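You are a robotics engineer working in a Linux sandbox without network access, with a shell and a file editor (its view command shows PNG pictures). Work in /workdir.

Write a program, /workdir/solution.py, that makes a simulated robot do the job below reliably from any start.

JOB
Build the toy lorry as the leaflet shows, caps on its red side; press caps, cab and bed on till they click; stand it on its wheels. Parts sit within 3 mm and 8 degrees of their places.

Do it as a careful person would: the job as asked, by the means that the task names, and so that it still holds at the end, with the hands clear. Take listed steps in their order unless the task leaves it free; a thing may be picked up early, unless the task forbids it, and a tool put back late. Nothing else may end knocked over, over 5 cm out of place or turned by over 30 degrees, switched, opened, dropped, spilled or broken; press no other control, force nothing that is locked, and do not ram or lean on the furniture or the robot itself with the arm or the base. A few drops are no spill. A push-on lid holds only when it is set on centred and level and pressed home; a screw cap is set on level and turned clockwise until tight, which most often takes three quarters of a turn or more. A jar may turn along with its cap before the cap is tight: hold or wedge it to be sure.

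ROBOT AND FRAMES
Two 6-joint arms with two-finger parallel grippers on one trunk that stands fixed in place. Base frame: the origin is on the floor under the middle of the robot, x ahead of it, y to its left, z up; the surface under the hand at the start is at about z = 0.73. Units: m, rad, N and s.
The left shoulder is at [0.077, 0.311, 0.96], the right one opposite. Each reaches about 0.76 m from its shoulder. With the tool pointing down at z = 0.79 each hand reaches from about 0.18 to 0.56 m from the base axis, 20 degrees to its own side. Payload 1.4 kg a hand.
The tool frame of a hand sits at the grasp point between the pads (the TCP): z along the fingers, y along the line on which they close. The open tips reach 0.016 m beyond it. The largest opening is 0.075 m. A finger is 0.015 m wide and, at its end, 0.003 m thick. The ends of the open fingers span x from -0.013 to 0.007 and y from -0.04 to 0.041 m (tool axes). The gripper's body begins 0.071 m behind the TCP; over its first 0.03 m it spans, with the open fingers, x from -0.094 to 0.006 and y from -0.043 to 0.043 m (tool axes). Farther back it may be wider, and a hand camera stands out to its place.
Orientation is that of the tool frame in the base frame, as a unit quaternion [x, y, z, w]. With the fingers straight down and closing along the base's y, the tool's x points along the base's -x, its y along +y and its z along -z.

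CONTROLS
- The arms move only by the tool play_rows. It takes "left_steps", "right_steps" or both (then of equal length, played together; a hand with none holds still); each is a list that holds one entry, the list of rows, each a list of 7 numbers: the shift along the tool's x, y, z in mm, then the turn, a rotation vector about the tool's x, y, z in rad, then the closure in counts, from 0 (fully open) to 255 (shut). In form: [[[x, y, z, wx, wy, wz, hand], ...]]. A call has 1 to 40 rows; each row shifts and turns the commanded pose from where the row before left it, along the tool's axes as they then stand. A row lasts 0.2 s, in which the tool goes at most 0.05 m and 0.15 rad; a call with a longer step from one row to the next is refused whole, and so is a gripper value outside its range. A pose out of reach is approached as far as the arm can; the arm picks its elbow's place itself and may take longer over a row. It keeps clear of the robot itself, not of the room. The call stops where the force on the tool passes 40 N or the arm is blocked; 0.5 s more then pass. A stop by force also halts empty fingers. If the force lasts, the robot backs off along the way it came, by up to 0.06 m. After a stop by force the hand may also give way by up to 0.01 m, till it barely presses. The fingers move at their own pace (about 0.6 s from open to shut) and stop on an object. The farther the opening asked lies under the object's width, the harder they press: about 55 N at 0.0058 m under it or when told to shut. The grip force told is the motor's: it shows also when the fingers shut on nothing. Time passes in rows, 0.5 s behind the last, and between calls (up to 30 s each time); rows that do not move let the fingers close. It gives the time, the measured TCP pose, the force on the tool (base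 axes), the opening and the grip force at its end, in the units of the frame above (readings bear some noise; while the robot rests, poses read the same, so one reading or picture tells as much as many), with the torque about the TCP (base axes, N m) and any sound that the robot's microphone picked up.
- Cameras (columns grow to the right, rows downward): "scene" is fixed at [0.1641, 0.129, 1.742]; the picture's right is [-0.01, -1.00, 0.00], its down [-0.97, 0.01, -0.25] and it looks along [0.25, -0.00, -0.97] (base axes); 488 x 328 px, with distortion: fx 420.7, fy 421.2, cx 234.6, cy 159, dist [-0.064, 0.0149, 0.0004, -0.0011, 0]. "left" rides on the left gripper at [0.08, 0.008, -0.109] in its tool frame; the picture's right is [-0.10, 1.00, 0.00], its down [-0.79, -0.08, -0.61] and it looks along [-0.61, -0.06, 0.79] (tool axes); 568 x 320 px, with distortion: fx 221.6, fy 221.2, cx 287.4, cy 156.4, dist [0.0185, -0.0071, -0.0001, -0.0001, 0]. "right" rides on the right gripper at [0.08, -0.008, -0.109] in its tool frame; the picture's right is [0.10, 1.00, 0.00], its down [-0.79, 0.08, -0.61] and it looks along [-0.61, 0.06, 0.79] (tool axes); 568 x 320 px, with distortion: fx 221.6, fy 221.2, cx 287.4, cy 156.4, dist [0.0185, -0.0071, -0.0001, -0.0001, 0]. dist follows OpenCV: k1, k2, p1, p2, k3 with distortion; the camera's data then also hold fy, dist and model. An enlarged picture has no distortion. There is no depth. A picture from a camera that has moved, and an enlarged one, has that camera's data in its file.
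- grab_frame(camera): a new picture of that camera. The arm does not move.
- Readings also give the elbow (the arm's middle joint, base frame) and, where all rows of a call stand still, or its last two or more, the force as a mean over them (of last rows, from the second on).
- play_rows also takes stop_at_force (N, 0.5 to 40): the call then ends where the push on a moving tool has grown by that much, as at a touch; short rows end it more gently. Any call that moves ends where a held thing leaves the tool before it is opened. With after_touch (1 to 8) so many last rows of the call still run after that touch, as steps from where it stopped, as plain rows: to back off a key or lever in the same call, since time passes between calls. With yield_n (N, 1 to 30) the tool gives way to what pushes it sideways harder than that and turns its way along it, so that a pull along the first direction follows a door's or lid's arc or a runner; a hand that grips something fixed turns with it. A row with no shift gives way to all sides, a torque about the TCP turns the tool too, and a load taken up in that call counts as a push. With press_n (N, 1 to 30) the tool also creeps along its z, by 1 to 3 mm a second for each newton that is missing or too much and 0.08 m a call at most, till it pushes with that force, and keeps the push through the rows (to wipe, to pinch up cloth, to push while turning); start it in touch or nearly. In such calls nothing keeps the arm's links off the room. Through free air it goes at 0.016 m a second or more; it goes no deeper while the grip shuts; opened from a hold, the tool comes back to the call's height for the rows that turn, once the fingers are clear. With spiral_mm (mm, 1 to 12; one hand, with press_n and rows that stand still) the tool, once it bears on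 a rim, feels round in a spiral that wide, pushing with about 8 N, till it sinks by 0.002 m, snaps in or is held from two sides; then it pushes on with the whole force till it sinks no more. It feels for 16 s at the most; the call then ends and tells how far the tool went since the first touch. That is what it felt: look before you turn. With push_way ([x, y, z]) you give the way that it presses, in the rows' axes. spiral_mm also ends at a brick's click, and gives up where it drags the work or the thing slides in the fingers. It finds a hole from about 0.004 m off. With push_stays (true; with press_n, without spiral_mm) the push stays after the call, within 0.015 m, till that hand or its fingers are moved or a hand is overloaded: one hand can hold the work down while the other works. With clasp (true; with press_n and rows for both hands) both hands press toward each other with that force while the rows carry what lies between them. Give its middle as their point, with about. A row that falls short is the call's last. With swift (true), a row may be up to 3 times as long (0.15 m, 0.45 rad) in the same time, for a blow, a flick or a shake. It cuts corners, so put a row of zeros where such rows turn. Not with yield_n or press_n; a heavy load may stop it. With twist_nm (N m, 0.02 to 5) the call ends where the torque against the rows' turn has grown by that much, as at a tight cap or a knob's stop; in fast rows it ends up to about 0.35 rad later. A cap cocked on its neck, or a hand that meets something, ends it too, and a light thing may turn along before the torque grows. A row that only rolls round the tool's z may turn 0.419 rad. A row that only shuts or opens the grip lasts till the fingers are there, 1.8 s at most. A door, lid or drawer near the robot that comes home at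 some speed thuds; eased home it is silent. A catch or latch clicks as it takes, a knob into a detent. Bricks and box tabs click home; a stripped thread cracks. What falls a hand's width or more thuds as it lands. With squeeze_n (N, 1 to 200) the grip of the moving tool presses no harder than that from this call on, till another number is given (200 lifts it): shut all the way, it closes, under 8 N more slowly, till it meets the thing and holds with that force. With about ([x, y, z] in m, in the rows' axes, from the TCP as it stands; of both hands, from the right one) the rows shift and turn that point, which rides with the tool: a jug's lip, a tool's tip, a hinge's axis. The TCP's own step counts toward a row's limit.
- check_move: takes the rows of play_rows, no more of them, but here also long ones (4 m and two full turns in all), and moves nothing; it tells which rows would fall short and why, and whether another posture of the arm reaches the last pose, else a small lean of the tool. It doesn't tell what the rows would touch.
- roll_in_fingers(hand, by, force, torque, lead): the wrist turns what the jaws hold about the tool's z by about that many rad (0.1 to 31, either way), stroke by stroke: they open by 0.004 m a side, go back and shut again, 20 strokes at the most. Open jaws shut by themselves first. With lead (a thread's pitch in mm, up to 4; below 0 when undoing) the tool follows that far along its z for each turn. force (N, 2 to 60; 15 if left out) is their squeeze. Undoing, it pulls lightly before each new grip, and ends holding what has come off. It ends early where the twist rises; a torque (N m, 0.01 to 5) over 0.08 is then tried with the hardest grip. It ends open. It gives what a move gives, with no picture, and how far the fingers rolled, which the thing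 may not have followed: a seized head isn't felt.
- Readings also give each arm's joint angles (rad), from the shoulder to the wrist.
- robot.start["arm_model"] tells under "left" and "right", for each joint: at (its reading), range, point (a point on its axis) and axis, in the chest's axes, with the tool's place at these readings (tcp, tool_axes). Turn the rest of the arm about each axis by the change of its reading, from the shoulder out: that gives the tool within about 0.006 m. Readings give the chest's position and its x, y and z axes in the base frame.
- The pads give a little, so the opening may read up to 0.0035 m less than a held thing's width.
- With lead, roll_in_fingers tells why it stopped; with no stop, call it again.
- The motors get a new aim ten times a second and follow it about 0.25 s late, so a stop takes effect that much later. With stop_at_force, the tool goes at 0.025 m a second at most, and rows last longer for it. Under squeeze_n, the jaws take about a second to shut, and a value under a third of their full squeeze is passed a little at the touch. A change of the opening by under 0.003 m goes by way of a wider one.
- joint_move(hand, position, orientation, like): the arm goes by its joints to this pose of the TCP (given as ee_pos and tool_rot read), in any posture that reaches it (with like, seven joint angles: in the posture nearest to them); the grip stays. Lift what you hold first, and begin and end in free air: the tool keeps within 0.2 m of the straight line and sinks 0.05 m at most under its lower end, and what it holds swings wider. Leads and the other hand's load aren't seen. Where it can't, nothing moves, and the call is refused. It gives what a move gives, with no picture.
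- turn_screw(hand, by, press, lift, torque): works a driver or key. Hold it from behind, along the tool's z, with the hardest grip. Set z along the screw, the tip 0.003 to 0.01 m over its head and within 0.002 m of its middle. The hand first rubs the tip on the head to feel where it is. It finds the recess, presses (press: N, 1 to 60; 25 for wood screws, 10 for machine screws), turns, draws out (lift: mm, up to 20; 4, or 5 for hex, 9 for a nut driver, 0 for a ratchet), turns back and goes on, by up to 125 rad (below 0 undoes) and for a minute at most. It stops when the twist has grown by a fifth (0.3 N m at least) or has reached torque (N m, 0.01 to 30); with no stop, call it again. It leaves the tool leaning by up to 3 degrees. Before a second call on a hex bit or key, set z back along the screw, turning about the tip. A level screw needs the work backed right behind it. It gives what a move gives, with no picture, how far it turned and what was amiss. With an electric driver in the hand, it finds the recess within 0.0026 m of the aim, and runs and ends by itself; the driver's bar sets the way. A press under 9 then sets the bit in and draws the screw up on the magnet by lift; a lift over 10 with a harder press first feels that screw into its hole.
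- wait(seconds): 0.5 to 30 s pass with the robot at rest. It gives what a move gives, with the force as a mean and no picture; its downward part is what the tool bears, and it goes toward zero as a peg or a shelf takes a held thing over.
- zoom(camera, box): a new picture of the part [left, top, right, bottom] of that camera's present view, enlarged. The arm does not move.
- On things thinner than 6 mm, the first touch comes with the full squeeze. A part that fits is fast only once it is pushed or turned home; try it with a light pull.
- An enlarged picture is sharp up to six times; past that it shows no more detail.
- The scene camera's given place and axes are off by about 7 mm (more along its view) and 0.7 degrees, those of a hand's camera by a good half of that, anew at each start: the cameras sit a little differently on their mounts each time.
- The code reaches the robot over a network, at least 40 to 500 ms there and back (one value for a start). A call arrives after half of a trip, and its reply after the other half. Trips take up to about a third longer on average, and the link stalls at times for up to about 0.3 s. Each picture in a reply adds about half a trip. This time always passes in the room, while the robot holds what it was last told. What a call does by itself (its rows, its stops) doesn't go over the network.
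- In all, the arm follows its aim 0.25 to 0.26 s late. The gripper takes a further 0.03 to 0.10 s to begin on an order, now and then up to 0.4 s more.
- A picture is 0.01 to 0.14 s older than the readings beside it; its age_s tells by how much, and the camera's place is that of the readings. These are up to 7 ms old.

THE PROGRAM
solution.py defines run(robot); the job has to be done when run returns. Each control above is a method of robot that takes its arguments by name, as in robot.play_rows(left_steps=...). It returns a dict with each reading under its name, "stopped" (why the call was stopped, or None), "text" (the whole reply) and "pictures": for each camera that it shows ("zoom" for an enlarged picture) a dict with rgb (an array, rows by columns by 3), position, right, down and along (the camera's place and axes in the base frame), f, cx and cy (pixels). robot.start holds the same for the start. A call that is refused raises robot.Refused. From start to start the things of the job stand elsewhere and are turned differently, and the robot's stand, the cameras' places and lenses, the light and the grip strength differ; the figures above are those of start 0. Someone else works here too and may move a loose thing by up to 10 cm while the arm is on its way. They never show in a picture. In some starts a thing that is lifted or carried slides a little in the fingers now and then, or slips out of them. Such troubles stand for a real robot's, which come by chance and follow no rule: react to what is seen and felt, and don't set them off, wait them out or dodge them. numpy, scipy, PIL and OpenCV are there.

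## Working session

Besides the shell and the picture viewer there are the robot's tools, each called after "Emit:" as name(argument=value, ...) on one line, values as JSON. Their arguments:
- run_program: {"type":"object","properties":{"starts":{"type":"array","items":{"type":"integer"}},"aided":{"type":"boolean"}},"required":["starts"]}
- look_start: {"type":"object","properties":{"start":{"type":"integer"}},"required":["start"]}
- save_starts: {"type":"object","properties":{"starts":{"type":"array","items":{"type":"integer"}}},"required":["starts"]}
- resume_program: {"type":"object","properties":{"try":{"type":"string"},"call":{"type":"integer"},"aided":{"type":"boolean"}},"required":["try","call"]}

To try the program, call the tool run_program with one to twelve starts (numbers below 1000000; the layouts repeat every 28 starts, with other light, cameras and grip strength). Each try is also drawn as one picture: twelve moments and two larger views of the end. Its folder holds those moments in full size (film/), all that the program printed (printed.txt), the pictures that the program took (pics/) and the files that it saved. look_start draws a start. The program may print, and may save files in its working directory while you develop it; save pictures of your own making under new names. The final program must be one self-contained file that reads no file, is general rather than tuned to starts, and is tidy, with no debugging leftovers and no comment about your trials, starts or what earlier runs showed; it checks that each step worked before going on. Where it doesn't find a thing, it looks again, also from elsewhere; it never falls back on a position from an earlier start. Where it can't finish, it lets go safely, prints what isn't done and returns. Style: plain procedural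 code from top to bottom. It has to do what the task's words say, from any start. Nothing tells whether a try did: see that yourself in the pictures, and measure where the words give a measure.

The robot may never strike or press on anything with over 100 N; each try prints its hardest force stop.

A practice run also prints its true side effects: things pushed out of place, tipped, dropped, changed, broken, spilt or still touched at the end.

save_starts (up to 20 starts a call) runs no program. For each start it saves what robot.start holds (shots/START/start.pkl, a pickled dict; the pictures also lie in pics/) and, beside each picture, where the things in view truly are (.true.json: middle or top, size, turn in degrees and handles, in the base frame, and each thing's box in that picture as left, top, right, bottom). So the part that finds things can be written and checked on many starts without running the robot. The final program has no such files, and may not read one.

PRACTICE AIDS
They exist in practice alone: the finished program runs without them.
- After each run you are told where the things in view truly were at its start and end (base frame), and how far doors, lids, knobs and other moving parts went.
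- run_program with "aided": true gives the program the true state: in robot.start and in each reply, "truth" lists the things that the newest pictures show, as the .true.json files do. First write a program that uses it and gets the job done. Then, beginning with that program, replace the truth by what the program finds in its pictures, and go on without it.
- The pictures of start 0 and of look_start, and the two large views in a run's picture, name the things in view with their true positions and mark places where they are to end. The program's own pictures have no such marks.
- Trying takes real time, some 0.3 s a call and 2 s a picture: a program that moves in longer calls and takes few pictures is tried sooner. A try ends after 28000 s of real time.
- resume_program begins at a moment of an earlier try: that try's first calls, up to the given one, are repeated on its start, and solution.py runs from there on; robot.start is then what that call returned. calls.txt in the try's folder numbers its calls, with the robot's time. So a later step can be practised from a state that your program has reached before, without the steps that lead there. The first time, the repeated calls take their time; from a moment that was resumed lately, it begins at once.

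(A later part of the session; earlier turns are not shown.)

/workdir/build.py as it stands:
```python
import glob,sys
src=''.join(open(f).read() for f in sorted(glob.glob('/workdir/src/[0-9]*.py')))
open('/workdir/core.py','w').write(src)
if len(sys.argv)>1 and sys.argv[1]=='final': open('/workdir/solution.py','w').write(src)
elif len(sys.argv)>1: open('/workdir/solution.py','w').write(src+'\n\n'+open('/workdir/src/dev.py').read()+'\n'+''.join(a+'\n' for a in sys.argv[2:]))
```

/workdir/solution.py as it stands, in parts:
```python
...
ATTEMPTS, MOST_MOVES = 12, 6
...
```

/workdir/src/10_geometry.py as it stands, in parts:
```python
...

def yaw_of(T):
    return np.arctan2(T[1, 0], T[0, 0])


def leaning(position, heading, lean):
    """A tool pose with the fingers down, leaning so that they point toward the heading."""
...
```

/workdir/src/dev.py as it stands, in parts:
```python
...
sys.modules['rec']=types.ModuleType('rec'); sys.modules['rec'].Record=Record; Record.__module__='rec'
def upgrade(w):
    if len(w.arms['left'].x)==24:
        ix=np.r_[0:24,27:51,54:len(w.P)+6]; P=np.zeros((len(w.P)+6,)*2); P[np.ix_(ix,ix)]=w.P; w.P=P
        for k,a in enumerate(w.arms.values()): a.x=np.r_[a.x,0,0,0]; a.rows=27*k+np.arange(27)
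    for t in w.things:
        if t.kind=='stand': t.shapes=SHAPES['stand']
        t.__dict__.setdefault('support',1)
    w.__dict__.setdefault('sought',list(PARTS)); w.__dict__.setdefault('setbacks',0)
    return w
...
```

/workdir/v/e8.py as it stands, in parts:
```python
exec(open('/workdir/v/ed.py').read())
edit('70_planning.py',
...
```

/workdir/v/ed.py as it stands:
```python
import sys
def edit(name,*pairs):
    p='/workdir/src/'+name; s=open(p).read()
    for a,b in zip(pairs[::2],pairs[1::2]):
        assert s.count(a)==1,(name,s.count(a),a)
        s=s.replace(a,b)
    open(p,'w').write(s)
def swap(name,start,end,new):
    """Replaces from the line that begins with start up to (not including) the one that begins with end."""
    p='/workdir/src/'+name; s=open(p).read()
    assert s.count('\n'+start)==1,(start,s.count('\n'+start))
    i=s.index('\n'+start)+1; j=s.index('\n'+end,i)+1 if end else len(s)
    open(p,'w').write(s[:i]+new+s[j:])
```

```bash
cd /workdir && cut -c1-200 runs/049_start207/log.txt | head -60; python3 build.py dev "RESUME='../v/st/047_start211_427.pkl'"
```

```text
 410     0 STEP 14 fit_on_deck cab cpu 1
 411   588  push 0 F [1.5 1.5 0.1] at 
 413   592 MOVE cost 42.0 ('cab', 'table') cpu 62
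 413   592 PICK cab right [508.2 -24.4 730. ] up [-0. -0.  1.] dir 1093 gripcost 0.0 w46
 416   624 NOTICED cab [499.6 -28.3  -0. ] [-0.  0.  1.] 31 (1.0, 0.52, 1.0)
 416   624  at lean 20 q [33. 57. 52. 58. 15. 56.] | cab-0.01/0.2 cha+0.82/1.1 jig+0.91/0.3 bed+0.94/0.7 whe+0.93/0.8 whe+1.00/0.2 whe+0.93/0.7 cap+0.80/0.2
 416   624 SETBACK the cab is not where it was
 417   626  push 0 F [ 2.1  0.7 -0.2] at 
 420   628  look_for chassis True [ 0.1 -9.3 68. ] cha+0.82/1.6 jig+0.96/0.9 whe+0.96/1.0 whe+1.00/1.0 spa+1.00/0.2 whe+0.95/0.9 cap+0.93/0.6
 423   635 SEARCHED cab 1 calls 3 jig36(594,44) lea0(741,62) bed38(777,-239) cab32(500,-28)
 423   635 MOVE cost 42.1 ('cab', 'table') cpu 71
 423   635 PICK cab left [499.9 -28.  730. ] up [-0.  0.  1.] dir 32 gripcost 0.0 w46
 427   677  at lean 20 q [-37.  66.  32.  64.  -7. -17.] | cha+0.77/0.9 jig+0.98/0.7 bed+1.00/0.5 cab+0.46/0.7 whe+0.94/0.4 whe+0.89/1.1 cap+0.86/0.4
 428   677  check True tool z 122 | cab+0.58/0.8
 430   680  check True tool z 86 | cab+0.59/0.8
 432   683  check True tool z 40 | cab+0.59/1.1
 433   684  settled 1 [ 0.4 -0.7  0.2]
 434   684  check True tool z 36 | cab+0.61/1.3
 434   684  settled 0 [-0.6 -1.8  0.5]
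 437   689  held 45.3 [ 0.1  0.  -0.8] [ 0.1  0.2 -0.2] (1.0, 1.0, 0.9)
 437   689 PUT cab on table
 439   692  at lean 20 q [-15.  17. 126.  18.  -6. -11.] | cha+0.81/0.3 jig+1.00/0.3 bed+1.00/0.6 cab+0.99/0.5 whe+0.90/0.8 whe+0.90/0.7 whe+1.00/0.3
 442   695  in h32 miss [ 0.5 -0.3 -0.2]  | cab+0.99/0.5
 444   697  in h10 miss [ 0.1 -0.5  1.1]  | cab+0.98/1.0
 446   700  push 0 F [-1.2 -1.   1.3] at 
 448   704 MOVE cost 30.0 ('chassis', 'table') cpu 12
 448   704 PICK chassis left [600.4  50.3 797.9] up [ 0. -1.  0.] dir 121.0 gripcost 0.0 w44
 451   724  at lean 90 q [-47.  69.  79. -57. -67.  92.] | cha+0.79/1.4 jig+1.00/0.9 whe+0.91/1.0 whe+0.93/0.5 cap+0.89/1.0 whe+0.90/1.5 whe+1.00/1.7 cap+0.83/0.3
 452   724  check True tool z 149 | cha+0.80/1.5 jig+1.00/0.9 whe+1.00/0.4 whe+0.91/0.5 cap+0.87/0.4 whe+0.92/1.1 spa+1.00/0.5 whe+0.98/1.6 cap+0.95/0.8
 454   727  check True tool z 107 | cha+0.84/0.8 jig+0.97/1.2 spa+0.89/0.2 whe+0.98/1.4 cap+0.80/1.6 whe+0.98/0.9 spa+0.85/0.4 spa+1.00/0.2 whe+0.96/0.8 cap+1.00/0.7
 456   729  check True tool z 68 | cha+0.90/0.9 jig+0.91/1.6 whe+0.90/0.9 spa+1.00/0.1 whe+1.00/1.1 whe+0.99/1.1 spa+0.88/0.2 spa+1.00/0.1 whe+1.00/0.7 cap+1.00/0.9
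 458   731  check True tool z 70 | cha+0.93/0.9 jig+0.94/0.8 whe+0.96/0.8 spa+1.00/0.1 spa+1.00/0.1 whe+1.00/0.9 whe+0.97/1.0 spa+0.81/0.1 spa+0.95/0.1 whe+1.00/0.6 cap+1.00/0.4
 459   733  settled 1 [ 0.  -0.6  2.6]
 460   733  check True tool z 66 | cha+0.94/0.9 whe+1.00/0.5 spa+1.00/0.3 spa+1.00/0.2 whe+0.97/0.7 spa+0.88/0.3 spa+0.89/0.1 whe+0.99/0.7
 460   733  settled 0 [-0.6  0.1  1.9]
 462   736  height 4.7 of 0.0 side [0.4 0.5] turn [0.4 0.4 0.1] F [ 0.4 -1.  -3.6]
 462   736  height 4.7 of 0.0 side [0.4 0.5] turn [0.4 0.4 0.1] F [ 0.4 -1.  -3.6]
 463   737  height 11.6 of 0.0 side [-0.1 -0.4] turn [-0.  -0.3 -0.2] F [ 2.2 -1.4 -5.2]
 463   737  height 11.6 of 0.0 side [-0.1 -0.4] turn [-0.  -0.3 -0.2] F [ 2.2 -1.4 -5.2]
 464   738  height 18.6 of 0.0 side [ 0.1 -0.1] turn [0.3 0.2 0. ] F [ 1.3 -1.2 -4. ]
 464   738  height 18.6 of 0.0 side [ 0.1 -0.1] turn [0.3 0.2 0. ] F [ 1.3 -1.2 -4. ]
 466   740  held 43.49999999999999 [ 0.4 -0.  -0.4] [0.1 0.  0.2] (0.83, 0.37, 0.65)
 466   740 PUT chassis on table
 468   746 SLID chassis [-0.4  0.2 -1.1  0.  -0.5 -0.1] 0.77/0.7 -> 0.89/0.7
 468   746  at lean 25 q [-40.  41.  88.  48.  24.  82.] | cha+0.89/0.7 whe+0.98/3.5 spa+0.90/0.8 spa+1.00/0.2 whe+1.00/2.0
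 471   749  in h32 miss [ 0.4  0.5 -1. ]  | cha+0.87/2.1 cap+0.88/0.8 whe+1.00/2.6 spa+0.72/0.8 spa+0.94/0.2 whe+1.00/1.2
 473   752  in h10 miss [ 0.5 -0.1 -1.2]  | cha+0.88/2.1 cap+0.88/0.8 whe+0.99/2.5 spa+0.72/0.5 spa+0.89/0.3 whe+1.00/1.0
 475   756  push 0 F [-1.1  1.9 -0.7] at 
 478   760  look_for chassis True [366.1   2.9  15.6] cha+0.78/1.3 whe+0.95/1.4 spa+0.93/0.8 spa+1.00/0.7 whe+0.98/1.5 cap+1.00/2.0 whe+1.00/1.4 spa+0.88/0.8 whe+1.00/2.3
 478   760 MOVE cost 1.5 ('cab', 'chassis') cpu 0
 478   760 PICK cab left [375. 225. 730.] up [0. 0. 1.] dir 770 gripcost 0.0 w46
 481   766  at lean 10 q [-13.  20. 111.  40.  -2. -10.] | cha+0.74/0.7 jig+1.00/0.6 bed+1.00/0.3 cab+0.49/0.5 whe+0.86/1.1 whe+0.96/0.9
 482   766  check True tool z 120 | cab+0.52/0.7
 484   769  check True tool z 85 | cab+0.57/0.9
 486   772  check True tool z 42 | cab+0.57/0.8
 487   773  settled 1 [ 0.6  0.8 -0.3]
 488   773  check True tool z 37 | cab+0.57/0.8
 488   773  settled 0 [ 0.2 -1.   0.5]
 491   777  held 45.3 [-0.4 -0.  -0.2] [ 0.3 -0.2 -0.1] (0.99, 1.25, 0.89)
 491   777 PUT cab on chassis
```

Emit:
resume_program(try="047_start211", call=427, aided=true)

```text
start 211: the program ran to its end; ended at 941 s after 160 calls; force stops 0; side effects: none; picture: runs/050_start211/film.png
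truly, at the start (base frame, m): lorry chassis middle [0.345, 0.061, 0.742], turned 98.0 degrees; steel axle middle [0.6, 0.165, 0.799], turned -90.0 degrees; toy wheel middle [0.513, 0.471, 0.737], turned 42.0 degrees; short spacer middle [0.344, 0.174, 0.737], turned -61.0 degrees; toy wheel middle [0.457, 0.334, 0.737], turned -57.0 degrees; short spacer middle [0.528, 0.299, 0.737], turned 4.0 degrees; steel axle middle [0.6, 0.055, 0.799], turned -90.0 degrees; toy wheel middle [0.415, 0.246, 0.737], turned 107.0 degrees; short spacer middle [0.437, 0.185, 0.737], turned 130.0 degrees; toy wheel middle [0.715, 0.384, 0.737], turned -45.0 degrees; short spacer middle [0.39, 0.35, 0.737], turned 135.0 degrees; red cap middle [0.323, -0.059, 0.737], turned -8.0 degrees; red cap middle [0.602, -0.093, 0.737], turned 55.0 degrees; lorry cab middle [0.549, -0.069, 0.755], turned -99.0 degrees; load bed middle [0.482, 0.079, 0.744], turned 114.0 degrees
truly, at the end (base frame, m): lorry chassis middle [0.366, 0.027, 0.758], turned 90.0 degrees; steel axle middle [0.366, 0.082, 0.755], turned -90.0 degrees; toy wheel middle [0.41, 0.081, 0.756], turned 90.0 degrees; short spacer middle [0.395, -0.029, 0.755], turned -91.0 degrees; toy wheel middle [0.322, 0.082, 0.756], turned -90.0 degrees; steel axle middle [0.366, -0.029, 0.755], turned -90.0 degrees; toy wheel middle [0.322, -0.029, 0.756], turned 90.0 degrees; short spacer middle [0.336, -0.028, 0.755], turned 90.0 degrees; toy wheel middle [0.409, -0.029, 0.756], turned -90.0 degrees; short spacer middle [0.396, 0.081, 0.755], turned 90.0 degrees; red cap middle [0.424, -0.029, 0.755], turned 90.0 degrees; lorry cab middle [0.367, 0.08, 0.789], turned 90.0 degrees; load bed middle [0.366, -0.006, 0.778], turned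 90.0 degrees
Setback: the cab is not where it was.
The lorry is built and stands on its wheels.
```

```bash
cd /workdir && python3 build.py final && sed -n 1,58p solution.py && awk 'length>120' solution.py | wc -l && grep -n -i "start [0-9]\|trial\|layout\|debug\|TODO\|open(\|pickle\|truth" solution.py; cat > v/unused.py <<'EOF'
import ast,collections
t=ast.parse(open('/workdir/solution.py').read())
defs=set()
for n in t.body:
    if isinstance(n,(ast.FunctionDef,ast.ClassDef)): defs.add(n.name)
    elif isinstance(n,ast.Assign):
        for x in ast.walk(n.targets[0]):
            if isinstance(x,ast.Name): defs.add(x.id)
    elif isinstance(n,(ast.Import,ast.ImportFrom)):
        for a in n.names: defs.add((a.asname or a.name).split('.')[0])
loads=collections.Counter(x.id for x in ast.walk(t) if isinstance(x,ast.Name) and isinstance(x.ctx,ast.Load))
print('unused',[d for d in defs if not loads[d]])
import builtins
stores={x.id for x in ast.walk(t) if isinstance(x,ast.Name) and isinstance(x.ctx,ast.Store)}|{a.arg for x in ast.walk(t) if isinstance(x,ast.arguments) for a in x.args+x.kwonlyargs+[y for y in (x.vararg,x.kwarg) if y]}|{x.name for x in ast.walk(t) if isinstance(x,(ast.FunctionDef,ast.ExceptHandler))}
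print('undefined',[n for n in loads if n not in defs and n not in stores and not hasattr(builtins,n)])
EOF
python3 v/unused.py
```

```text
"""Builds the toy lorry on the two axles that stand in the jig, then stands it on its wheels.

The hand cameras find the parts by colour and measure them by fitting their outlines. A Kalman
filter joins these measurements and learns on the way how far each arm truly is from its readings.
"""
import functools
import itertools

import cv2
import numpy as np
from scipy.spatial import ConvexHull
from scipy.spatial.transform import Rotation

MM = 0.001
DEG = np.pi / 180
UP = np.array([0.0, 0.0, 1.0])
HANDS = ("left", "right")


class Record:
    """Named values."""

    def __init__(self, **values):
        self.__dict__.update(values)


class Setback(Exception):
    """An attempt at a step has failed."""


# ---------------------------------------------------------------- poses


def turn_x(a):
    c, s = np.cos(a), np.sin(a)
    return np.array([[1, 0, 0], [0, c, -s], [0, s, c]])


def turn_y(a):
    c, s = np.cos(a), np.sin(a)
    return np.array([[c, 0, s], [0, 1, 0], [-s, 0, c]])


def turn_z(a):
    c, s = np.cos(a), np.sin(a)
    return np.array([[c, -s, 0], [s, c, 0], [0, 0, 1]])


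def rotation(vector):
    return cv2.Rodrigues(np.array(vector, float))[0]


def rotation_vector(R):
    return Rotation.from_matrix(R).as_rotvec()


def pose(position=(0, 0, 0), R=np.eye(3)):
    T = np.eye(4)
0
unused ['run', 'yaw_of']
undefined []
```

```bash
cd /workdir && python3 - <<'EOF'
exec(open('/workdir/v/ed.py').read())
edit('10_geometry.py','''def yaw_of(T):
    return np.arctan2(T[1, 0], T[0, 0])


''','')
edit('dev.py','def upgrade(w):','def yaw_of(T): return np.arctan2(T[1,0],T[0,0])\ndef upgrade(w):')
EOF
python3 build.py final && python3 v/unused.py && cp solution.py v/final_051.py
```

```text
unused ['run']
undefined []
```

Emit:
run_program(starts=[253,281,272,273,263,265,276,267,261,264,275,252])

```text
start 253: the program ran to its end; ended at 827 s after 557 calls; force stops 0; side effects: none; picture: runs/051_start253/film.png
truly, at the start (base frame, m): lorry chassis middle [0.284, -0.062, 0.742], turned -48.0 degrees; steel axle middle [0.45, 0.165, 0.799], turned -90.0 degrees; toy wheel middle [0.323, 0.341, 0.737], turned 83.0 degrees; short spacer middle [0.337, 0.277, 0.737], turned 94.0 degrees; toy wheel middle [0.267, 0.232, 0.737], turned 114.0 degrees; short spacer middle [0.417, 0.281, 0.737], turned 154.0 degrees; steel axle middle [0.45, 0.055, 0.799], turned -90.0 degrees; toy wheel middle [0.394, 0.112, 0.737], turned 17.0 degrees; toy wheel middle [0.486, 0.466, 0.737], turned 55.0 degrees; short spacer middle [0.583, 0.19, 0.737], turned 36.0 degrees; red cap middle [0.28, 0.162, 0.737], turned 40.0 degrees; red cap middle [0.361, -0.299, 0.737], turned -85.0 degrees; lorry cab middle [0.465, -0.188, 0.755], turned -94.0 degrees; load bed middle [0.228, -0.318, 0.744], turned -22.0 degrees
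truly, at the end (base frame, m): lorry chassis middle [0.317, -0.031, 0.758], turned 119.0 degrees; steel axle middle [0.291, 0.017, 0.755], turned -62.0 degrees; toy wheel middle [0.383, -0.058, 0.756], turned 118.0 degrees; short spacer middle [0.371, -0.065, 0.755], turned -62.0 degrees; toy wheel middle [0.252, -0.004, 0.756], turned 119.0 degrees; short spacer middle [0.265, 0.003, 0.755], turned 118.0 degrees; steel axle middle [0.345, -0.079, 0.755], turned -61.0 degrees; toy wheel middle [0.306, -0.1, 0.756], turned 119.0 degrees; short spacer middle [0.317, 0.031, 0.755], turned 119.0 degrees; toy wheel middle [0.329, 0.038, 0.756], turned 119.0 degrees; short spacer middle [0.319, -0.093, 0.755], turned 119.0 degrees; red cap middle [0.396, -0.051, 0.755], turned 119.0 degrees; lorry cab middle [0.292, 0.015, 0.789], turned 119.0 degrees; load bed middle [0.333, -0.06, 0.778], turned 119.0 degrees
Setback: the spacer is not where it was.
Setback: the spacer is not where it was.
The lorry is built and stands on its wheels.

start 281: the program ran to its end; ended at 967 s after 654 calls; force stops 0; side effects: none; picture: runs/051_start281/film.png
truly, at the start (base frame, m): lorry chassis middle [0.284, -0.062, 0.742], turned -48.0 degrees; steel axle middle [0.45, 0.165, 0.799], turned -90.0 degrees; toy wheel middle [0.323, 0.34, 0.737], turned 83.0 degrees; short spacer middle [0.338, 0.277, 0.737], turned 94.0 degrees; toy wheel middle [0.267, 0.232, 0.737], turned 114.0 degrees; short spacer middle [0.417, 0.281, 0.737], turned 154.0 degrees; steel axle middle [0.45, 0.055, 0.799], turned -90.0 degrees; toy wheel middle [0.394, 0.112, 0.737], turned 17.0 degrees; toy wheel middle [0.487, 0.466, 0.737], turned 55.0 degrees; short spacer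 middle [0.583, 0.19, 0.737], turned 36.0 degrees; red cap middle [0.28, 0.162, 0.737], turned 40.0 degrees; red cap middle [0.361, -0.299, 0.737], turned -85.0 degrees; lorry cab middle [0.465, -0.188, 0.755], turned -94.0 degrees; load bed middle [0.227, -0.318, 0.744], turned -22.0 degrees; leaflet middle [0.718, 0.143, 0.863], turned -88.0 degrees
truly, at the end (base frame, m): lorry chassis middle [0.322, -0.032, 0.758], turned 120.0 degrees; steel axle middle [0.295, 0.015, 0.755], turned -60.0 degrees; toy wheel middle [0.387, -0.058, 0.756], turned 120.0 degrees; short spacer middle [0.269, 0.001, 0.755], turned 120.0 degrees; toy wheel middle [0.256, -0.006, 0.756], turned -60.0 degrees; short spacer middle [0.323, -0.095, 0.755], turned 120.0 degrees; steel axle middle [0.349, -0.08, 0.755], turned -60.0 degrees; toy wheel middle [0.311, -0.102, 0.756], turned 113.0 degrees; short spacer middle [0.32, 0.03, 0.755], turned 120.0 degrees; toy wheel middle [0.333, 0.037, 0.756], turned 119.0 degrees; short spacer middle [0.375, -0.065, 0.755], turned 119.0 degrees; red cap middle [0.4, -0.051, 0.755], turned 120.0 degrees; lorry cab middle [0.296, 0.014, 0.789], turned 120.0 degrees; load bed middle [0.339, -0.061, 0.778], turned 120.0 degrees
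The lorry is built and stands on its wheels.

start 272: the program ran to its end; ended at 1175 s after 736 calls; force stops 0; side effects: none; picture: runs/051_start272/film.png
truly, at the start (base frame, m): lorry chassis middle [0.404, -0.313, 0.742], turned 44.0 degrees; steel axle middle [0.576, -0.06, 0.799], turned -135.0 degrees; toy wheel middle [0.64, -0.005, 0.737], turned -69.0 degrees; short spacer middle [0.531, 0.079, 0.737], turned 10.0 degrees; toy wheel middle [0.623, -0.122, 0.737], turned -100.0 degrees; short spacer middle [0.447, -0.099, 0.737], turned 49.0 degrees; steel axle middle [0.499, -0.138, 0.799], turned -135.0 degrees; toy wheel middle [0.484, 0.16, 0.737], turned 22.0 degrees; short spacer middle [0.739, 0.075, 0.737], turned -65.0 degrees; toy wheel middle [0.67, 0.328, 0.737], turned -118.0 degrees; short spacer middle [0.751, -0.026, 0.737], turned 143.0 degrees; red cap middle [0.361, -0.249, 0.737], turned 19.0 degrees; lorry cab middle [0.397, 0.006, 0.755], turned 10.0 degrees; load bed middle [0.263, -0.303, 0.744], turned -118.0 degrees; leaflet middle [0.751, -0.229, 0.863], turned -139.0 degrees
truly, at the end (base frame, m): lorry chassis middle [0.302, -0.114, 0.758], turned -31.0 degrees; steel axle middle [0.349, -0.142, 0.755], turned 148.0 degrees; toy wheel middle [0.277, -0.049, 0.756], turned 149.0 degrees; short spacer middle [0.364, -0.118, 0.755], turned -32.0 degrees; toy wheel middle [0.372, -0.105, 0.756], turned 149.0 degrees; short spacer middle [0.27, -0.061, 0.755], turned -31.0 degrees; steel axle middle [0.255, -0.085, 0.755], turned 149.0 degrees; toy wheel middle [0.232, -0.123, 0.756], turned -31.0 degrees; short spacer middle [0.334, -0.167, 0.755], turned 149.0 degrees; toy wheel middle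 [0.326, -0.179, 0.756], turned 149.0 degrees; short spacer middle [0.239, -0.111, 0.755], turned 149.0 degrees; red cap middle [0.319, -0.192, 0.756], turned -31.0 degrees; red cap middle [0.225, -0.135, 0.755], turned -31.0 degrees; lorry cab middle [0.347, -0.141, 0.789], turned -31.0 degrees; load bed middle [0.274, -0.097, 0.778], turned 149.0 degrees
The lorry is built and stands on its wheels.

start 273: the program ran to its end; ended at 766 s after 530 calls; force stops 0; side effects: none; picture: runs/051_start273/film.png
truly, at the start (base frame, m): lorry chassis middle [0.469, -0.351, 0.742], turned -80.0 degrees; steel axle middle [0.45, -0.035, 0.799], turned -90.0 degrees; toy wheel middle [0.33, 0.196, 0.737], turned 84.0 degrees; short spacer middle [0.381, -0.142, 0.737], turned 115.0 degrees; toy wheel middle [0.329, 0.087, 0.737], turned 27.0 degrees; short spacer middle [0.553, 0.021, 0.737], turned 26.0 degrees; steel axle middle [0.45, -0.145, 0.799], turned -90.0 degrees; toy wheel middle [0.217, 0.212, 0.737], turned 140.0 degrees; short spacer middle [0.262, 0.029, 0.737], turned 91.0 degrees; toy wheel middle [0.196, -0.007, 0.737], turned 176.0 degrees; short spacer middle [0.281, 0.259, 0.737], turned -109.0 degrees; red cap middle [0.39, -0.504, 0.737], turned -57.0 degrees; red cap middle [0.419, -0.226, 0.737], turned -71.0 degrees; lorry cab middle [0.283, -0.262, 0.755], turned 128.0 degrees; load bed middle [0.303, -0.085, 0.744], turned -22.0 degrees
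truly, at the end (base frame, m): lorry chassis middle [0.279, 0.144, 0.758], turned -150.0 degrees; steel axle middle [0.232, 0.116, 0.755], turned 30.0 degrees; toy wheel middle [0.253, 0.078, 0.756], turned -150.0 degrees; short spacer middle [0.341, 0.145, 0.755], turned -150.0 degrees; toy wheel middle [0.349, 0.133, 0.756], turned 30.0 degrees; short spacer middle [0.246, 0.091, 0.755], turned -149.0 degrees; steel axle middle [0.327, 0.171, 0.755], turned 30.0 degrees; toy wheel middle [0.305, 0.209, 0.756], turned 30.0 degrees; short spacer middle [0.312, 0.196, 0.755], turned -150.0 degrees; toy wheel middle [0.21, 0.154, 0.756], turned 30.0 degrees; short spacer middle [0.217, 0.142, 0.755], turned 30.0 degrees; red cap middle [0.203, 0.167, 0.755], turned -150.0 degrees; red cap middle [0.298, 0.221, 0.755], turned 30.0 degrees; lorry cab middle [0.233, 0.117, 0.789], turned -150.0 degrees; load bed middle [0.308, 0.16, 0.778], turned -150.0 degrees
The lorry is built and stands on its wheels.

start 263: the program ran to its end; ended at 802 s after 586 calls; force stops 0; side effects: none; picture: runs/051_start263/film.png
truly, at the start (base frame, m): lorry chassis middle [0.375, 0.002, 0.742], turned 58.0 degrees; steel axle middle [0.555, 0.081, 0.799], turned -45.0 degrees; toy wheel middle [0.511, -0.23, 0.737], turned -128.0 degrees; short spacer middle [0.548, 0.162, 0.737], turned 88.0 degrees; toy wheel middle [0.213, 0.19, 0.737], turned -145.0 degrees; steel axle middle [0.633, 0.004, 0.799], turned -45.0 degrees; toy wheel middle [0.406, -0.121, 0.737], turned -105.0 degrees; short spacer middle [0.456, 0.124, 0.737], turned 170.0 degrees; toy wheel middle [0.337, 0.134, 0.737], turned 64.0 degrees; short spacer middle [0.369, 0.333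, 0.737], turned 176.0 degrees; red cap middle [0.697, -0.33, 0.737], turned 163.0 degrees; red cap middle [0.629, -0.099, 0.737], turned -18.0 degrees; lorry cab middle [0.508, -0.025, 0.755], turned -22.0 degrees; load bed middle [0.775, -0.242, 0.744], turned 60.0 degrees
truly, at the end (base frame, m): lorry chassis middle [0.365, 0.004, 0.758], turned 60.0 degrees; steel axle middle [0.393, 0.051, 0.755], turned -120.0 degrees; toy wheel middle [0.376, -0.066, 0.756], turned -120.0 degrees; short spacer middle [0.312, -0.029, 0.755], turned 60.0 degrees; toy wheel middle [0.431, 0.029, 0.756], turned -120.0 degrees; short spacer middle [0.419, 0.036, 0.755], turned -120.0 degrees; steel axle middle [0.338, -0.044, 0.755], turned -120.0 degrees; toy wheel middle [0.3, -0.022, 0.756], turned -120.0 degrees; short spacer middle [0.367, 0.066, 0.755], turned 60.0 degrees; toy wheel middle [0.355, 0.073, 0.756], turned 60.0 degrees; short spacer middle [0.363, -0.059, 0.755], turned 60.0 degrees; red cap middle [0.443, 0.022, 0.755], turned 60.0 degrees; red cap middle [0.388, -0.073, 0.755], turned -120.0 degrees; lorry cab middle [0.392, 0.05, 0.789], turned 60.0 degrees; load bed middle [0.348, -0.025, 0.778], turned 60.0 degrees; small enamel tin middle [0.389, 0.658, 0.766], turned -45.0 degrees
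Setback: the cab does not show under the fingers.
The lorry is built and stands on its wheels.

start 265: the program ran to its end; ended at 809 s after 481 calls; force stops 0; side effects: none; picture: runs/051_start265/film.png
truly, at the start (base frame, m): lorry chassis middle [0.492, 0.143, 0.742], turned -132.0 degrees; steel axle middle [0.45, -0.035, 0.799], turned -90.0 degrees; toy wheel middle [0.37, 0.238, 0.737], turned -11.0 degrees; short spacer middle [0.623, 0.23, 0.737], turned 90.0 degrees; toy wheel middle [0.304, -0.035, 0.737], turned -104.0 degrees; short spacer middle [0.318, 0.339, 0.737], turned -167.0 degrees; steel axle middle [0.45, -0.145, 0.799], turned -90.0 degrees; toy wheel middle [0.201, 0.007, 0.737], turned -176.0 degrees; short spacer middle [0.285, -0.099, 0.737], turned -148.0 degrees; toy wheel middle [0.361, 0.124, 0.737], turned -132.0 degrees; short spacer middle [0.411, 0.018, 0.737], turned -177.0 degrees; red cap middle [0.367, -0.349, 0.737], turned 73.0 degrees; red cap middle [0.359, -0.13, 0.737], turned 50.0 degrees; lorry cab middle [0.304, -0.233, 0.755], turned -62.0 degrees; load bed middle [0.51, -0.361, 0.744], turned 151.0 degrees; leaflet middle [0.693, -0.036, 0.863], turned -94.0 degrees
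truly, at the end (base frame, m): lorry chassis middle [0.319, 0.06, 0.758], turned 60.0 degrees; steel axle middle [0.346, 0.108, 0.755], turned -120.0 degrees; toy wheel middle [0.329, -0.009, 0.756], turned -120.0 degrees; short spacer middle [0.317, -0.002, 0.755], turned 60.0 degrees; toy wheel middle [0.253, 0.035, 0.756], turned -120.0 degrees; short spacer middle [0.372, 0.093, 0.755], turned 60.0 degrees; steel axle middle [0.291, 0.013, 0.755], turned -120.0 degrees; toy wheel middle [0.384, 0.086, 0.756], turned 60.0 degrees; short spacer middle [0.266, 0.027, 0.755], turned 66.0 degrees; toy wheel middle [0.308, 0.13, 0.756], turned -120.0 degrees; short spacer middle [0.321, 0.123, 0.755], turned 60.0 degrees; red cap middle [0.397, 0.079, 0.755], turned 60.0 degrees; red cap middle [0.342, -0.017, 0.755], turned 59.0 degrees; lorry cab middle [0.346, 0.106, 0.789], turned 60.0 degrees; load bed middle [0.303, 0.031, 0.778], turned -120.0 degrees
The lorry is built and stands on its wheels.

start 276: the program ran to its end; ended at 740 s after 551 calls; force stops 0; side effects: none; picture: runs/051_start276/film.png
truly, at the start (base frame, m): lorry chassis middle [0.345, -0.043, 0.742], turned -102.0 degrees; steel axle middle [0.45, 0.015, 0.799], turned -90.0 degrees; toy wheel middle [0.246, 0.316, 0.737], turned 146.0 degrees; short spacer middle [0.198, -0.168, 0.737], turned 164.0 degrees; toy wheel middle [0.244, -0.022, 0.737], turned -13.0 degrees; short spacer middle [0.521, 0.185, 0.737], turned -78.0 degrees; steel axle middle [0.45, -0.095, 0.799], turned -90.0 degrees; toy wheel middle [0.398, 0.265, 0.737], turned -107.0 degrees; short spacer middle [0.412, 0.151, 0.737], turned 75.0 degrees; toy wheel middle [0.354,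 0.103, 0.737], turned 159.0 degrees; short spacer middle [0.429, 0.375, 0.737], turned 41.0 degrees; red cap middle [0.415, -0.175, 0.737], turned -127.0 degrees; red cap middle [0.324, -0.318, 0.737], turned -30.0 degrees; lorry cab middle [0.262, -0.334, 0.755], turned 91.0 degrees; load bed middle [0.549, -0.245, 0.744], turned -108.0 degrees; small enamel tin middle [0.74, 0.54, 0.766], turned -90.0 degrees
truly, at the end (base frame, m): lorry chassis middle [0.292, 0.004, 0.758], turned 90.0 degrees; steel axle middle [0.292, 0.059, 0.755], turned -90.0 degrees; toy wheel middle [0.336, 0.059, 0.756], turned 90.0 degrees; short spacer middle [0.322, 0.059, 0.755], turned -90.0 degrees; toy wheel middle [0.249, 0.059, 0.756], turned -90.0 degrees; short spacer middle [0.263, 0.059, 0.755], turned -90.0 degrees; steel axle middle [0.293, -0.051, 0.755], turned -90.0 degrees; toy wheel middle [0.337, -0.051, 0.756], turned -90.0 degrees; short spacer middle [0.263, -0.051, 0.755], turned 90.0 degrees; toy wheel middle [0.249, -0.051, 0.756], turned 90.0 degrees; short spacer middle [0.322, -0.051, 0.755], turned -90.0 degrees; red cap middle [0.351, -0.051, 0.755], turned -90.0 degrees; red cap middle [0.35, 0.059, 0.755], turned 91.0 degrees; lorry cab middle [0.292, 0.057, 0.789], turned 90.0 degrees; load bed middle [0.292, -0.029, 0.778], turned -90.0 degrees
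The lorry is built and stands on its wheels.

start 267: the program ran to its end; ended at 859 s after 592 calls; force stops 0; side effects: none; picture: runs/051_start267/film.png
truly, at the start (base frame, m): lorry chassis middle [0.345, 0.061, 0.742], turned 98.0 degrees; steel axle middle [0.6, 0.165, 0.799], turned -90.0 degrees; toy wheel middle [0.512, 0.471, 0.737], turned 42.0 degrees; short spacer middle [0.344, 0.174, 0.737], turned -61.0 degrees; toy wheel middle [0.457, 0.334, 0.737], turned -57.0 degrees; short spacer middle [0.528, 0.299, 0.737], turned 4.0 degrees; steel axle middle [0.6, 0.055, 0.799], turned -90.0 degrees; toy wheel middle [0.415, 0.247, 0.737], turned 107.0 degrees; short spacer middle [0.437, 0.185, 0.737], turned 130.0 degrees; toy wheel middle [0.714, 0.384, 0.737], turned -45.0 degrees; short spacer middle [0.39, 0.35, 0.737], turned 135.0 degrees; red cap middle [0.323, -0.058, 0.737], turned -8.0 degrees; red cap middle [0.602, -0.093, 0.737], turned 55.0 degrees; lorry cab middle [0.549, -0.069, 0.755], turned -99.0 degrees; load bed middle [0.482, 0.079, 0.744], turned 114.0 degrees
truly, at the end (base frame, m): lorry chassis middle [0.368, 0.028, 0.758], turned 90.0 degrees; steel axle middle [0.367, 0.083, 0.755], turned -90.0 degrees; toy wheel middle [0.411, -0.027, 0.756], turned -90.0 degrees; short spacer middle [0.397, -0.027, 0.755], turned -90.0 degrees; toy wheel middle [0.323, 0.083, 0.756], turned -90.0 degrees; short spacer middle [0.337, 0.083, 0.755], turned -90.0 degrees; steel axle middle [0.367, -0.027, 0.755], turned -90.0 degrees; toy wheel middle [0.323, -0.027, 0.756], turned 90.0 degrees; short spacer middle [0.337, -0.027, 0.755], turned 90.0 degrees; toy wheel middle [0.41, 0.083, 0.756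], turned -90.0 degrees; short spacer middle [0.396, 0.083, 0.755], turned 90.0 degrees; red cap middle [0.425, -0.026, 0.755], turned 97.0 degrees; red cap middle [0.425, 0.083, 0.755], turned 90.0 degrees; lorry cab middle [0.367, 0.081, 0.789], turned 90.0 degrees; load bed middle [0.368, -0.005, 0.778], turned 90.0 degrees
The lorry is built and stands on its wheels.

start 261: the program ran to its end; ended at 651 s after 520 calls; force stops 0; side effects: none; picture: runs/051_start261/film.png
truly, at the start (base frame, m): lorry chassis middle [0.369, 0.006, 0.742], turned -139.0 degrees; steel axle middle [0.5, 0.115, 0.799], turned -90.0 degrees; toy wheel middle [0.322, 0.164, 0.737], turned -168.0 degrees; short spacer middle [0.566, 0.411, 0.737], turned -126.0 degrees; toy wheel middle [0.59, 0.214, 0.737], turned -35.0 degrees; short spacer middle [0.473, -0.071, 0.737], turned -164.0 degrees; steel axle middle [0.5, 0.005, 0.799], turned -90.0 degrees; toy wheel middle [0.357, 0.289, 0.737], turned 17.0 degrees; short spacer middle [0.4, 0.221, 0.737], turned 69.0 degrees; toy wheel middle [0.423, 0.165, 0.737], turned -23.0 degrees; short spacer middle [0.596, 0.029, 0.737], turned 88.0 degrees; red cap middle [0.327, -0.334, 0.737], turned 72.0 degrees; red cap middle [0.23, -0.188, 0.737], turned -122.0 degrees; lorry cab middle [0.321, -0.245, 0.755], turned 29.0 degrees; load bed middle [0.562, -0.126, 0.744], turned 15.0 degrees
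truly, at the end (base frame, m): lorry chassis middle [0.341, -0.002, 0.758], turned 90.0 degrees; steel axle middle [0.341, 0.053, 0.755], turned -90.0 degrees; toy wheel middle [0.385, -0.056, 0.756], turned -89.0 degrees; short spacer middle [0.37, 0.053, 0.755], turned -90.0 degrees; toy wheel middle [0.297, 0.053, 0.756], turned -90.0 degrees; short spacer middle [0.311, -0.057, 0.755], turned -89.0 degrees; steel axle middle [0.341, -0.057, 0.755], turned -89.0 degrees; toy wheel middle [0.384, 0.053, 0.756], turned 90.0 degrees; short spacer middle [0.311, 0.053, 0.755], turned 90.0 degrees; toy wheel middle [0.297, -0.057, 0.756], turned -89.0 degrees; short spacer middle [0.371, -0.056, 0.755], turned 91.0 degrees; red cap middle [0.399, 0.053, 0.756], turned 90.0 degrees; red cap middle [0.4, -0.056, 0.755], turned -89.0 degrees; lorry cab middle [0.341, 0.051, 0.789], turned 90.0 degrees; load bed middle [0.341, -0.035, 0.778], turned 90.0 degrees
Setback: the chassis is not where it was.
The lorry is built and stands on its wheels.

start 264: the program ran to its end; ended at 710 s after 503 calls; force stops 0; side effects: none; picture: runs/051_start264/film.png
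truly, at the start (base frame, m): lorry chassis middle [0.301, 0.064, 0.742], turned 97.0 degrees; steel axle middle [0.5, 0.015, 0.799], turned -90.0 degrees; toy wheel middle [0.304, 0.256, 0.737], turned -126.0 degrees; short spacer middle [0.22, 0.229, 0.737], turned -77.0 degrees; toy wheel middle [0.305, 0.376, 0.737], turned -90.0 degrees; short spacer middle [0.371, 0.02, 0.737], turned -146.0 degrees; steel axle middle [0.5, -0.095, 0.799], turned -90.0 degrees; toy wheel middle [0.432, 0.251, 0.737], turned -26.0 degrees; short spacer middle [0.412, -0.032, 0.737], turned 56.0 degrees; toy wheel middle [0.449, 0.365, 0.737], turned -117.0 degrees; short spacer middle [0.541, 0.159, 0.737], turned -2.0 degrees; red cap middle [0.296, -0.152, 0.737], turned -92.0 degrees; red cap middle [0.396, -0.414, 0.737], turned -31.0 degrees; lorry cab middle [0.556, -0.304, 0.755], turned -41.0 degrees; load bed middle [0.354, -0.276, 0.744], turned 18.0 degrees; leaflet middle [0.674, 0.001, 0.863], turned -94.0 degrees
truly, at the end (base frame, m): lorry chassis middle [0.341, 0.007, 0.758], turned 89.0 degrees; steel axle middle [0.341, 0.062, 0.756], turned -91.0 degrees; toy wheel middle [0.297, 0.063, 0.756], turned -91.0 degrees; short spacer middle [0.371, 0.062, 0.755], turned -91.0 degrees; toy wheel middle [0.385, 0.061, 0.756], turned -91.0 degrees; short spacer middle [0.311, 0.063, 0.755], turned -91.0 degrees; steel axle middle [0.34, -0.048, 0.755], turned -92.0 degrees; toy wheel middle [0.296, -0.047, 0.756], turned -91.0 degrees; short spacer middle [0.311, -0.047, 0.755], turned 88.0 degrees; toy wheel middle [0.384, -0.049, 0.756], turned 98.0 degrees; short spacer middle [0.37, -0.049, 0.755], turned -92.0 degrees; red cap middle [0.399, -0.05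, 0.755], turned -92.0 degrees; red cap middle [0.4, 0.061, 0.756], turned 89.0 degrees; lorry cab middle [0.342, 0.06, 0.789], turned 89.0 degrees; load bed middle [0.341, -0.026, 0.778], turned 90.0 degrees
The lorry is built and stands on its wheels.

start 275: the program ran to its end; ended at 857 s after 558 calls; force stops 0; side effects: none; picture: runs/051_start275/film.png
truly, at the start (base frame, m): lorry chassis middle [0.489, -0.263, 0.742], turned 3.0 degrees; steel axle middle [0.5, 0.115, 0.799], turned -90.0 degrees; toy wheel middle [0.329, -0.135, 0.737], turned 101.0 degrees; short spacer middle [0.397, 0.455, 0.737], turned -79.0 degrees; toy wheel middle [0.321, 0.226, 0.737], turned 160.0 degrees; steel axle middle [0.5, 0.005, 0.799], turned -90.0 degrees; toy wheel middle [0.556, 0.288, 0.737], turned 69.0 degrees; short spacer middle [0.535, 0.113, 0.737], turned 130.0 degrees; toy wheel middle [0.411, 0.178, 0.737], turned 94.0 degrees; short spacer middle [0.579, -0.056, 0.737], turned -19.0 degrees; red cap middle [0.282, -0.205, 0.737], turned -157.0 degrees; red cap middle [0.416, -0.127, 0.737], turned 47.0 degrees; lorry cab middle [0.409, -0.429, 0.755], turned -63.0 degrees; load bed middle [0.302, -0.302, 0.744], turned 81.0 degrees; leaflet middle [0.735, 0.045, 0.863], turned -87.0 degrees
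truly, at the end (base frame, m): lorry chassis middle [0.342, 0.006, 0.758], turned 90.0 degrees; steel axle middle [0.341, 0.061, 0.755], turned -90.0 degrees; toy wheel middle [0.385, -0.049, 0.756], turned 90.0 degrees; short spacer middle [0.371, 0.061, 0.755], turned -90.0 degrees; toy wheel middle [0.297, 0.061, 0.756], turned 90.0 degrees; short spacer middle [0.371, -0.049, 0.755], turned 90.0 degrees; steel axle middle [0.341, -0.049, 0.755], turned -90.0 degrees; toy wheel middle [0.385, 0.061, 0.756], turned 90.0 degrees; short spacer middle [0.311, 0.061, 0.755], turned 90.0 degrees; toy wheel middle [0.297, -0.049, 0.756], turned 90.0 degrees; short spacer middle [0.311, -0.049, 0.755], turned -90.0 degrees; red cap middle [0.4, 0.061, 0.755], turned -90.0 degrees; red cap middle [0.4, -0.049, 0.755], turned 90.0 degrees; lorry cab middle [0.342, 0.059, 0.789], turned 90.0 degrees; load bed middle [0.342, -0.027, 0.778], turned 90.0 degrees
Setback: the left hand is held up.
The lorry is built and stands on its wheels.

start 252: the program ran to its end; ended at 795 s after 579 calls; force stops 0; side effects: none; picture: runs/051_start252/film.png
truly, at the start (base frame, m): lorry chassis middle [0.557, -0.081, 0.742], turned -95.0 degrees; steel axle middle [0.5, 0.115, 0.799], turned -90.0 degrees; toy wheel middle [0.386, 0.287, 0.737], turned 50.0 degrees; short spacer middle [0.525, 0.187, 0.737], turned 155.0 degrees; toy wheel middle [0.464, 0.497, 0.737], turned -38.0 degrees; short spacer middle [0.331, 0.445, 0.737], turned -121.0 degrees; steel axle middle [0.5, 0.005, 0.799], turned -90.0 degrees; toy wheel middle [0.284, 0.368, 0.737], turned -120.0 degrees; short spacer middle [0.548, 0.253, 0.737], turned 114.0 degrees;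 toy wheel middle [0.39, 0.05, 0.737], turned -10.0 degrees; short spacer middle [0.293, 0.287, 0.737], turned 14.0 degrees; red cap middle [0.235, -0.123, 0.737], turned -151.0 degrees; red cap middle [0.47, -0.187, 0.737], turned 27.0 degrees; lorry cab middle [0.334, 0.167, 0.755], turned -44.0 degrees; load bed middle [0.321, -0.043, 0.744], turned -25.0 degrees
truly, at the end (base frame, m): lorry chassis middle [0.408, 0.307, 0.758], turned -30.0 degrees; steel axle middle [0.455, 0.279, 0.755], turned 150.0 degrees; toy wheel middle [0.477, 0.317, 0.756], turned -30.0 degrees; short spacer middle [0.376, 0.36, 0.755], turned -30.0 degrees; toy wheel middle [0.433, 0.241, 0.756], turned 150.0 degrees; short spacer middle [0.44, 0.253, 0.755], turned 151.0 degrees; steel axle middle [0.36, 0.334, 0.755], turned 150.0 degrees; toy wheel middle [0.338, 0.296, 0.756], turned -30.0 degrees; short spacer middle [0.47, 0.305, 0.755], turned -30.0 degrees; toy wheel middle [0.383, 0.372, 0.756], turned -35.0 degrees; short spacer middle [0.345, 0.308, 0.755], turned 150.0 degrees; red cap middle [0.426, 0.228, 0.755], turned 150.0 degrees; red cap middle [0.331, 0.284, 0.755], turned -30.0 degrees; lorry cab middle [0.454, 0.28, 0.789], turned -30.0 degrees; load bed middle [0.38, 0.323, 0.778], turned -30.0 degrees
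Setback: the cab has slipped out of the fingers.
The lorry is built and stands on its wheels.
```

```bash
cd /workdir; cat v/endcheck.py; head -c 700 v/end045.txt; ls runs/051_start264 runs/051_start264/film; ls runs/051_start264/pics | tail -5
```

```text
"""Reads lines 'START: name x y z turn; ...' (mm) and prints the worst misplacement in the chassis frame."""
import sys, numpy as np
PL={'axle':[(s*55,0) for s in(1,-1)],'wheel':[(s*55,t*43) for s in(1,-1) for t in(1,-1)],
    'spacer':[(s*55,t*29) for s in(1,-1) for t in(1,-1)],'cap':[(s*55,-59) for s in(1,-1)],'cab':[(53,0)],'bed':[(-33,0)]}
DZ={'axle':-3,'wheel':-2,'spacer':-3,'cap':-3,'cab':31,'bed':20}
for line in open(sys.argv[1]):
    if not line.strip(): continue
    st,rest=line.split(':'); P=[p.split() for p in rest.split(';')]
    P=[(p[0],np.array(p[1:4],float),float(p[4])) for p in P]
    c=[p for p in P if p[0]=='chassis'][0]; a=np.radians(c[2]); R=np.array([[np.cos(a),np.sin(a)],[-np.sin(a),np.cos(a)]])
    worst={};used={}
    for k,p,t in P:
        if k=='chassis': continue
        q=R@(p-c[1])[:2]; d=[np.hypot(np.linalg.norm(q-pl),p[2]-c[1][2]-DZ[k]) for pl in PL[k]]
        used.setdefault(k,[]).append(int(np.argmin(d))); worst[k]=max(worst.get(k,0),min(d))
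        if k in('cab','bed'):
            m=360 if k=='cab' else 180; worst[k+'°']=abs((t-c[2]+m/2)%m-m/2)
    print(st,'z',c[1][2],' '.join(f'{k} {v:.1f}' for k,v in worst.items()),'| listed',{k:len(set(v)) for k,v in used.items()})
187: chassis 367 -3 758 90; axle 366 52 755 0; wheel 322 52 756 0; spacer 396 52 755 0; wheel 322 -58 756 0; spacer 336 -58 755 0; axle 366 -57 755 0; wheel 410 52 756 0; spacer 337 52 755 0; wheel 410 -57 756 0; spacer 396 -57 755 0; cap 424 52 756 0; cap 424 -57 755 0; cab 367 50 789 90; bed 366 -36 778 90
190: chassis 365 -1 758 91; axle 364 54 755 0; wheel 322 -57 756 0; spacer 394 54 755 0; wheel 320 53 756 0; spacer 336 -56 755 0; axle 365 -56 755 0; wheel 409 -56 756 0; spacer 334 53 755 0; wheel 408 54 756 0; spacer 395 -56 755 0; cap 424 -56 755 0; cap 423 54 755 0; cab 364 52 789 91; bed 365 -34 778 91
193: chassis 360 28 758 -90; wheel 403 -27 756 0; spacer 389 83 755 0; wheel 316runs/051_start264:
calls.txt
film
film.png
pics
printed.txt
solution.py

runs/051_start264/film:
00_0s.png
01_25s.png
02_58s.png
03_106s.png
04_138s.png
05_175s.png
06_221s.png
07_281s.png
08_352s.png
09_462s.png
10_581s.png
11_710s.png
539_zoom.png
541_zoom.json
541_zoom.png
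547_zoom.json
547_zoom.png
```

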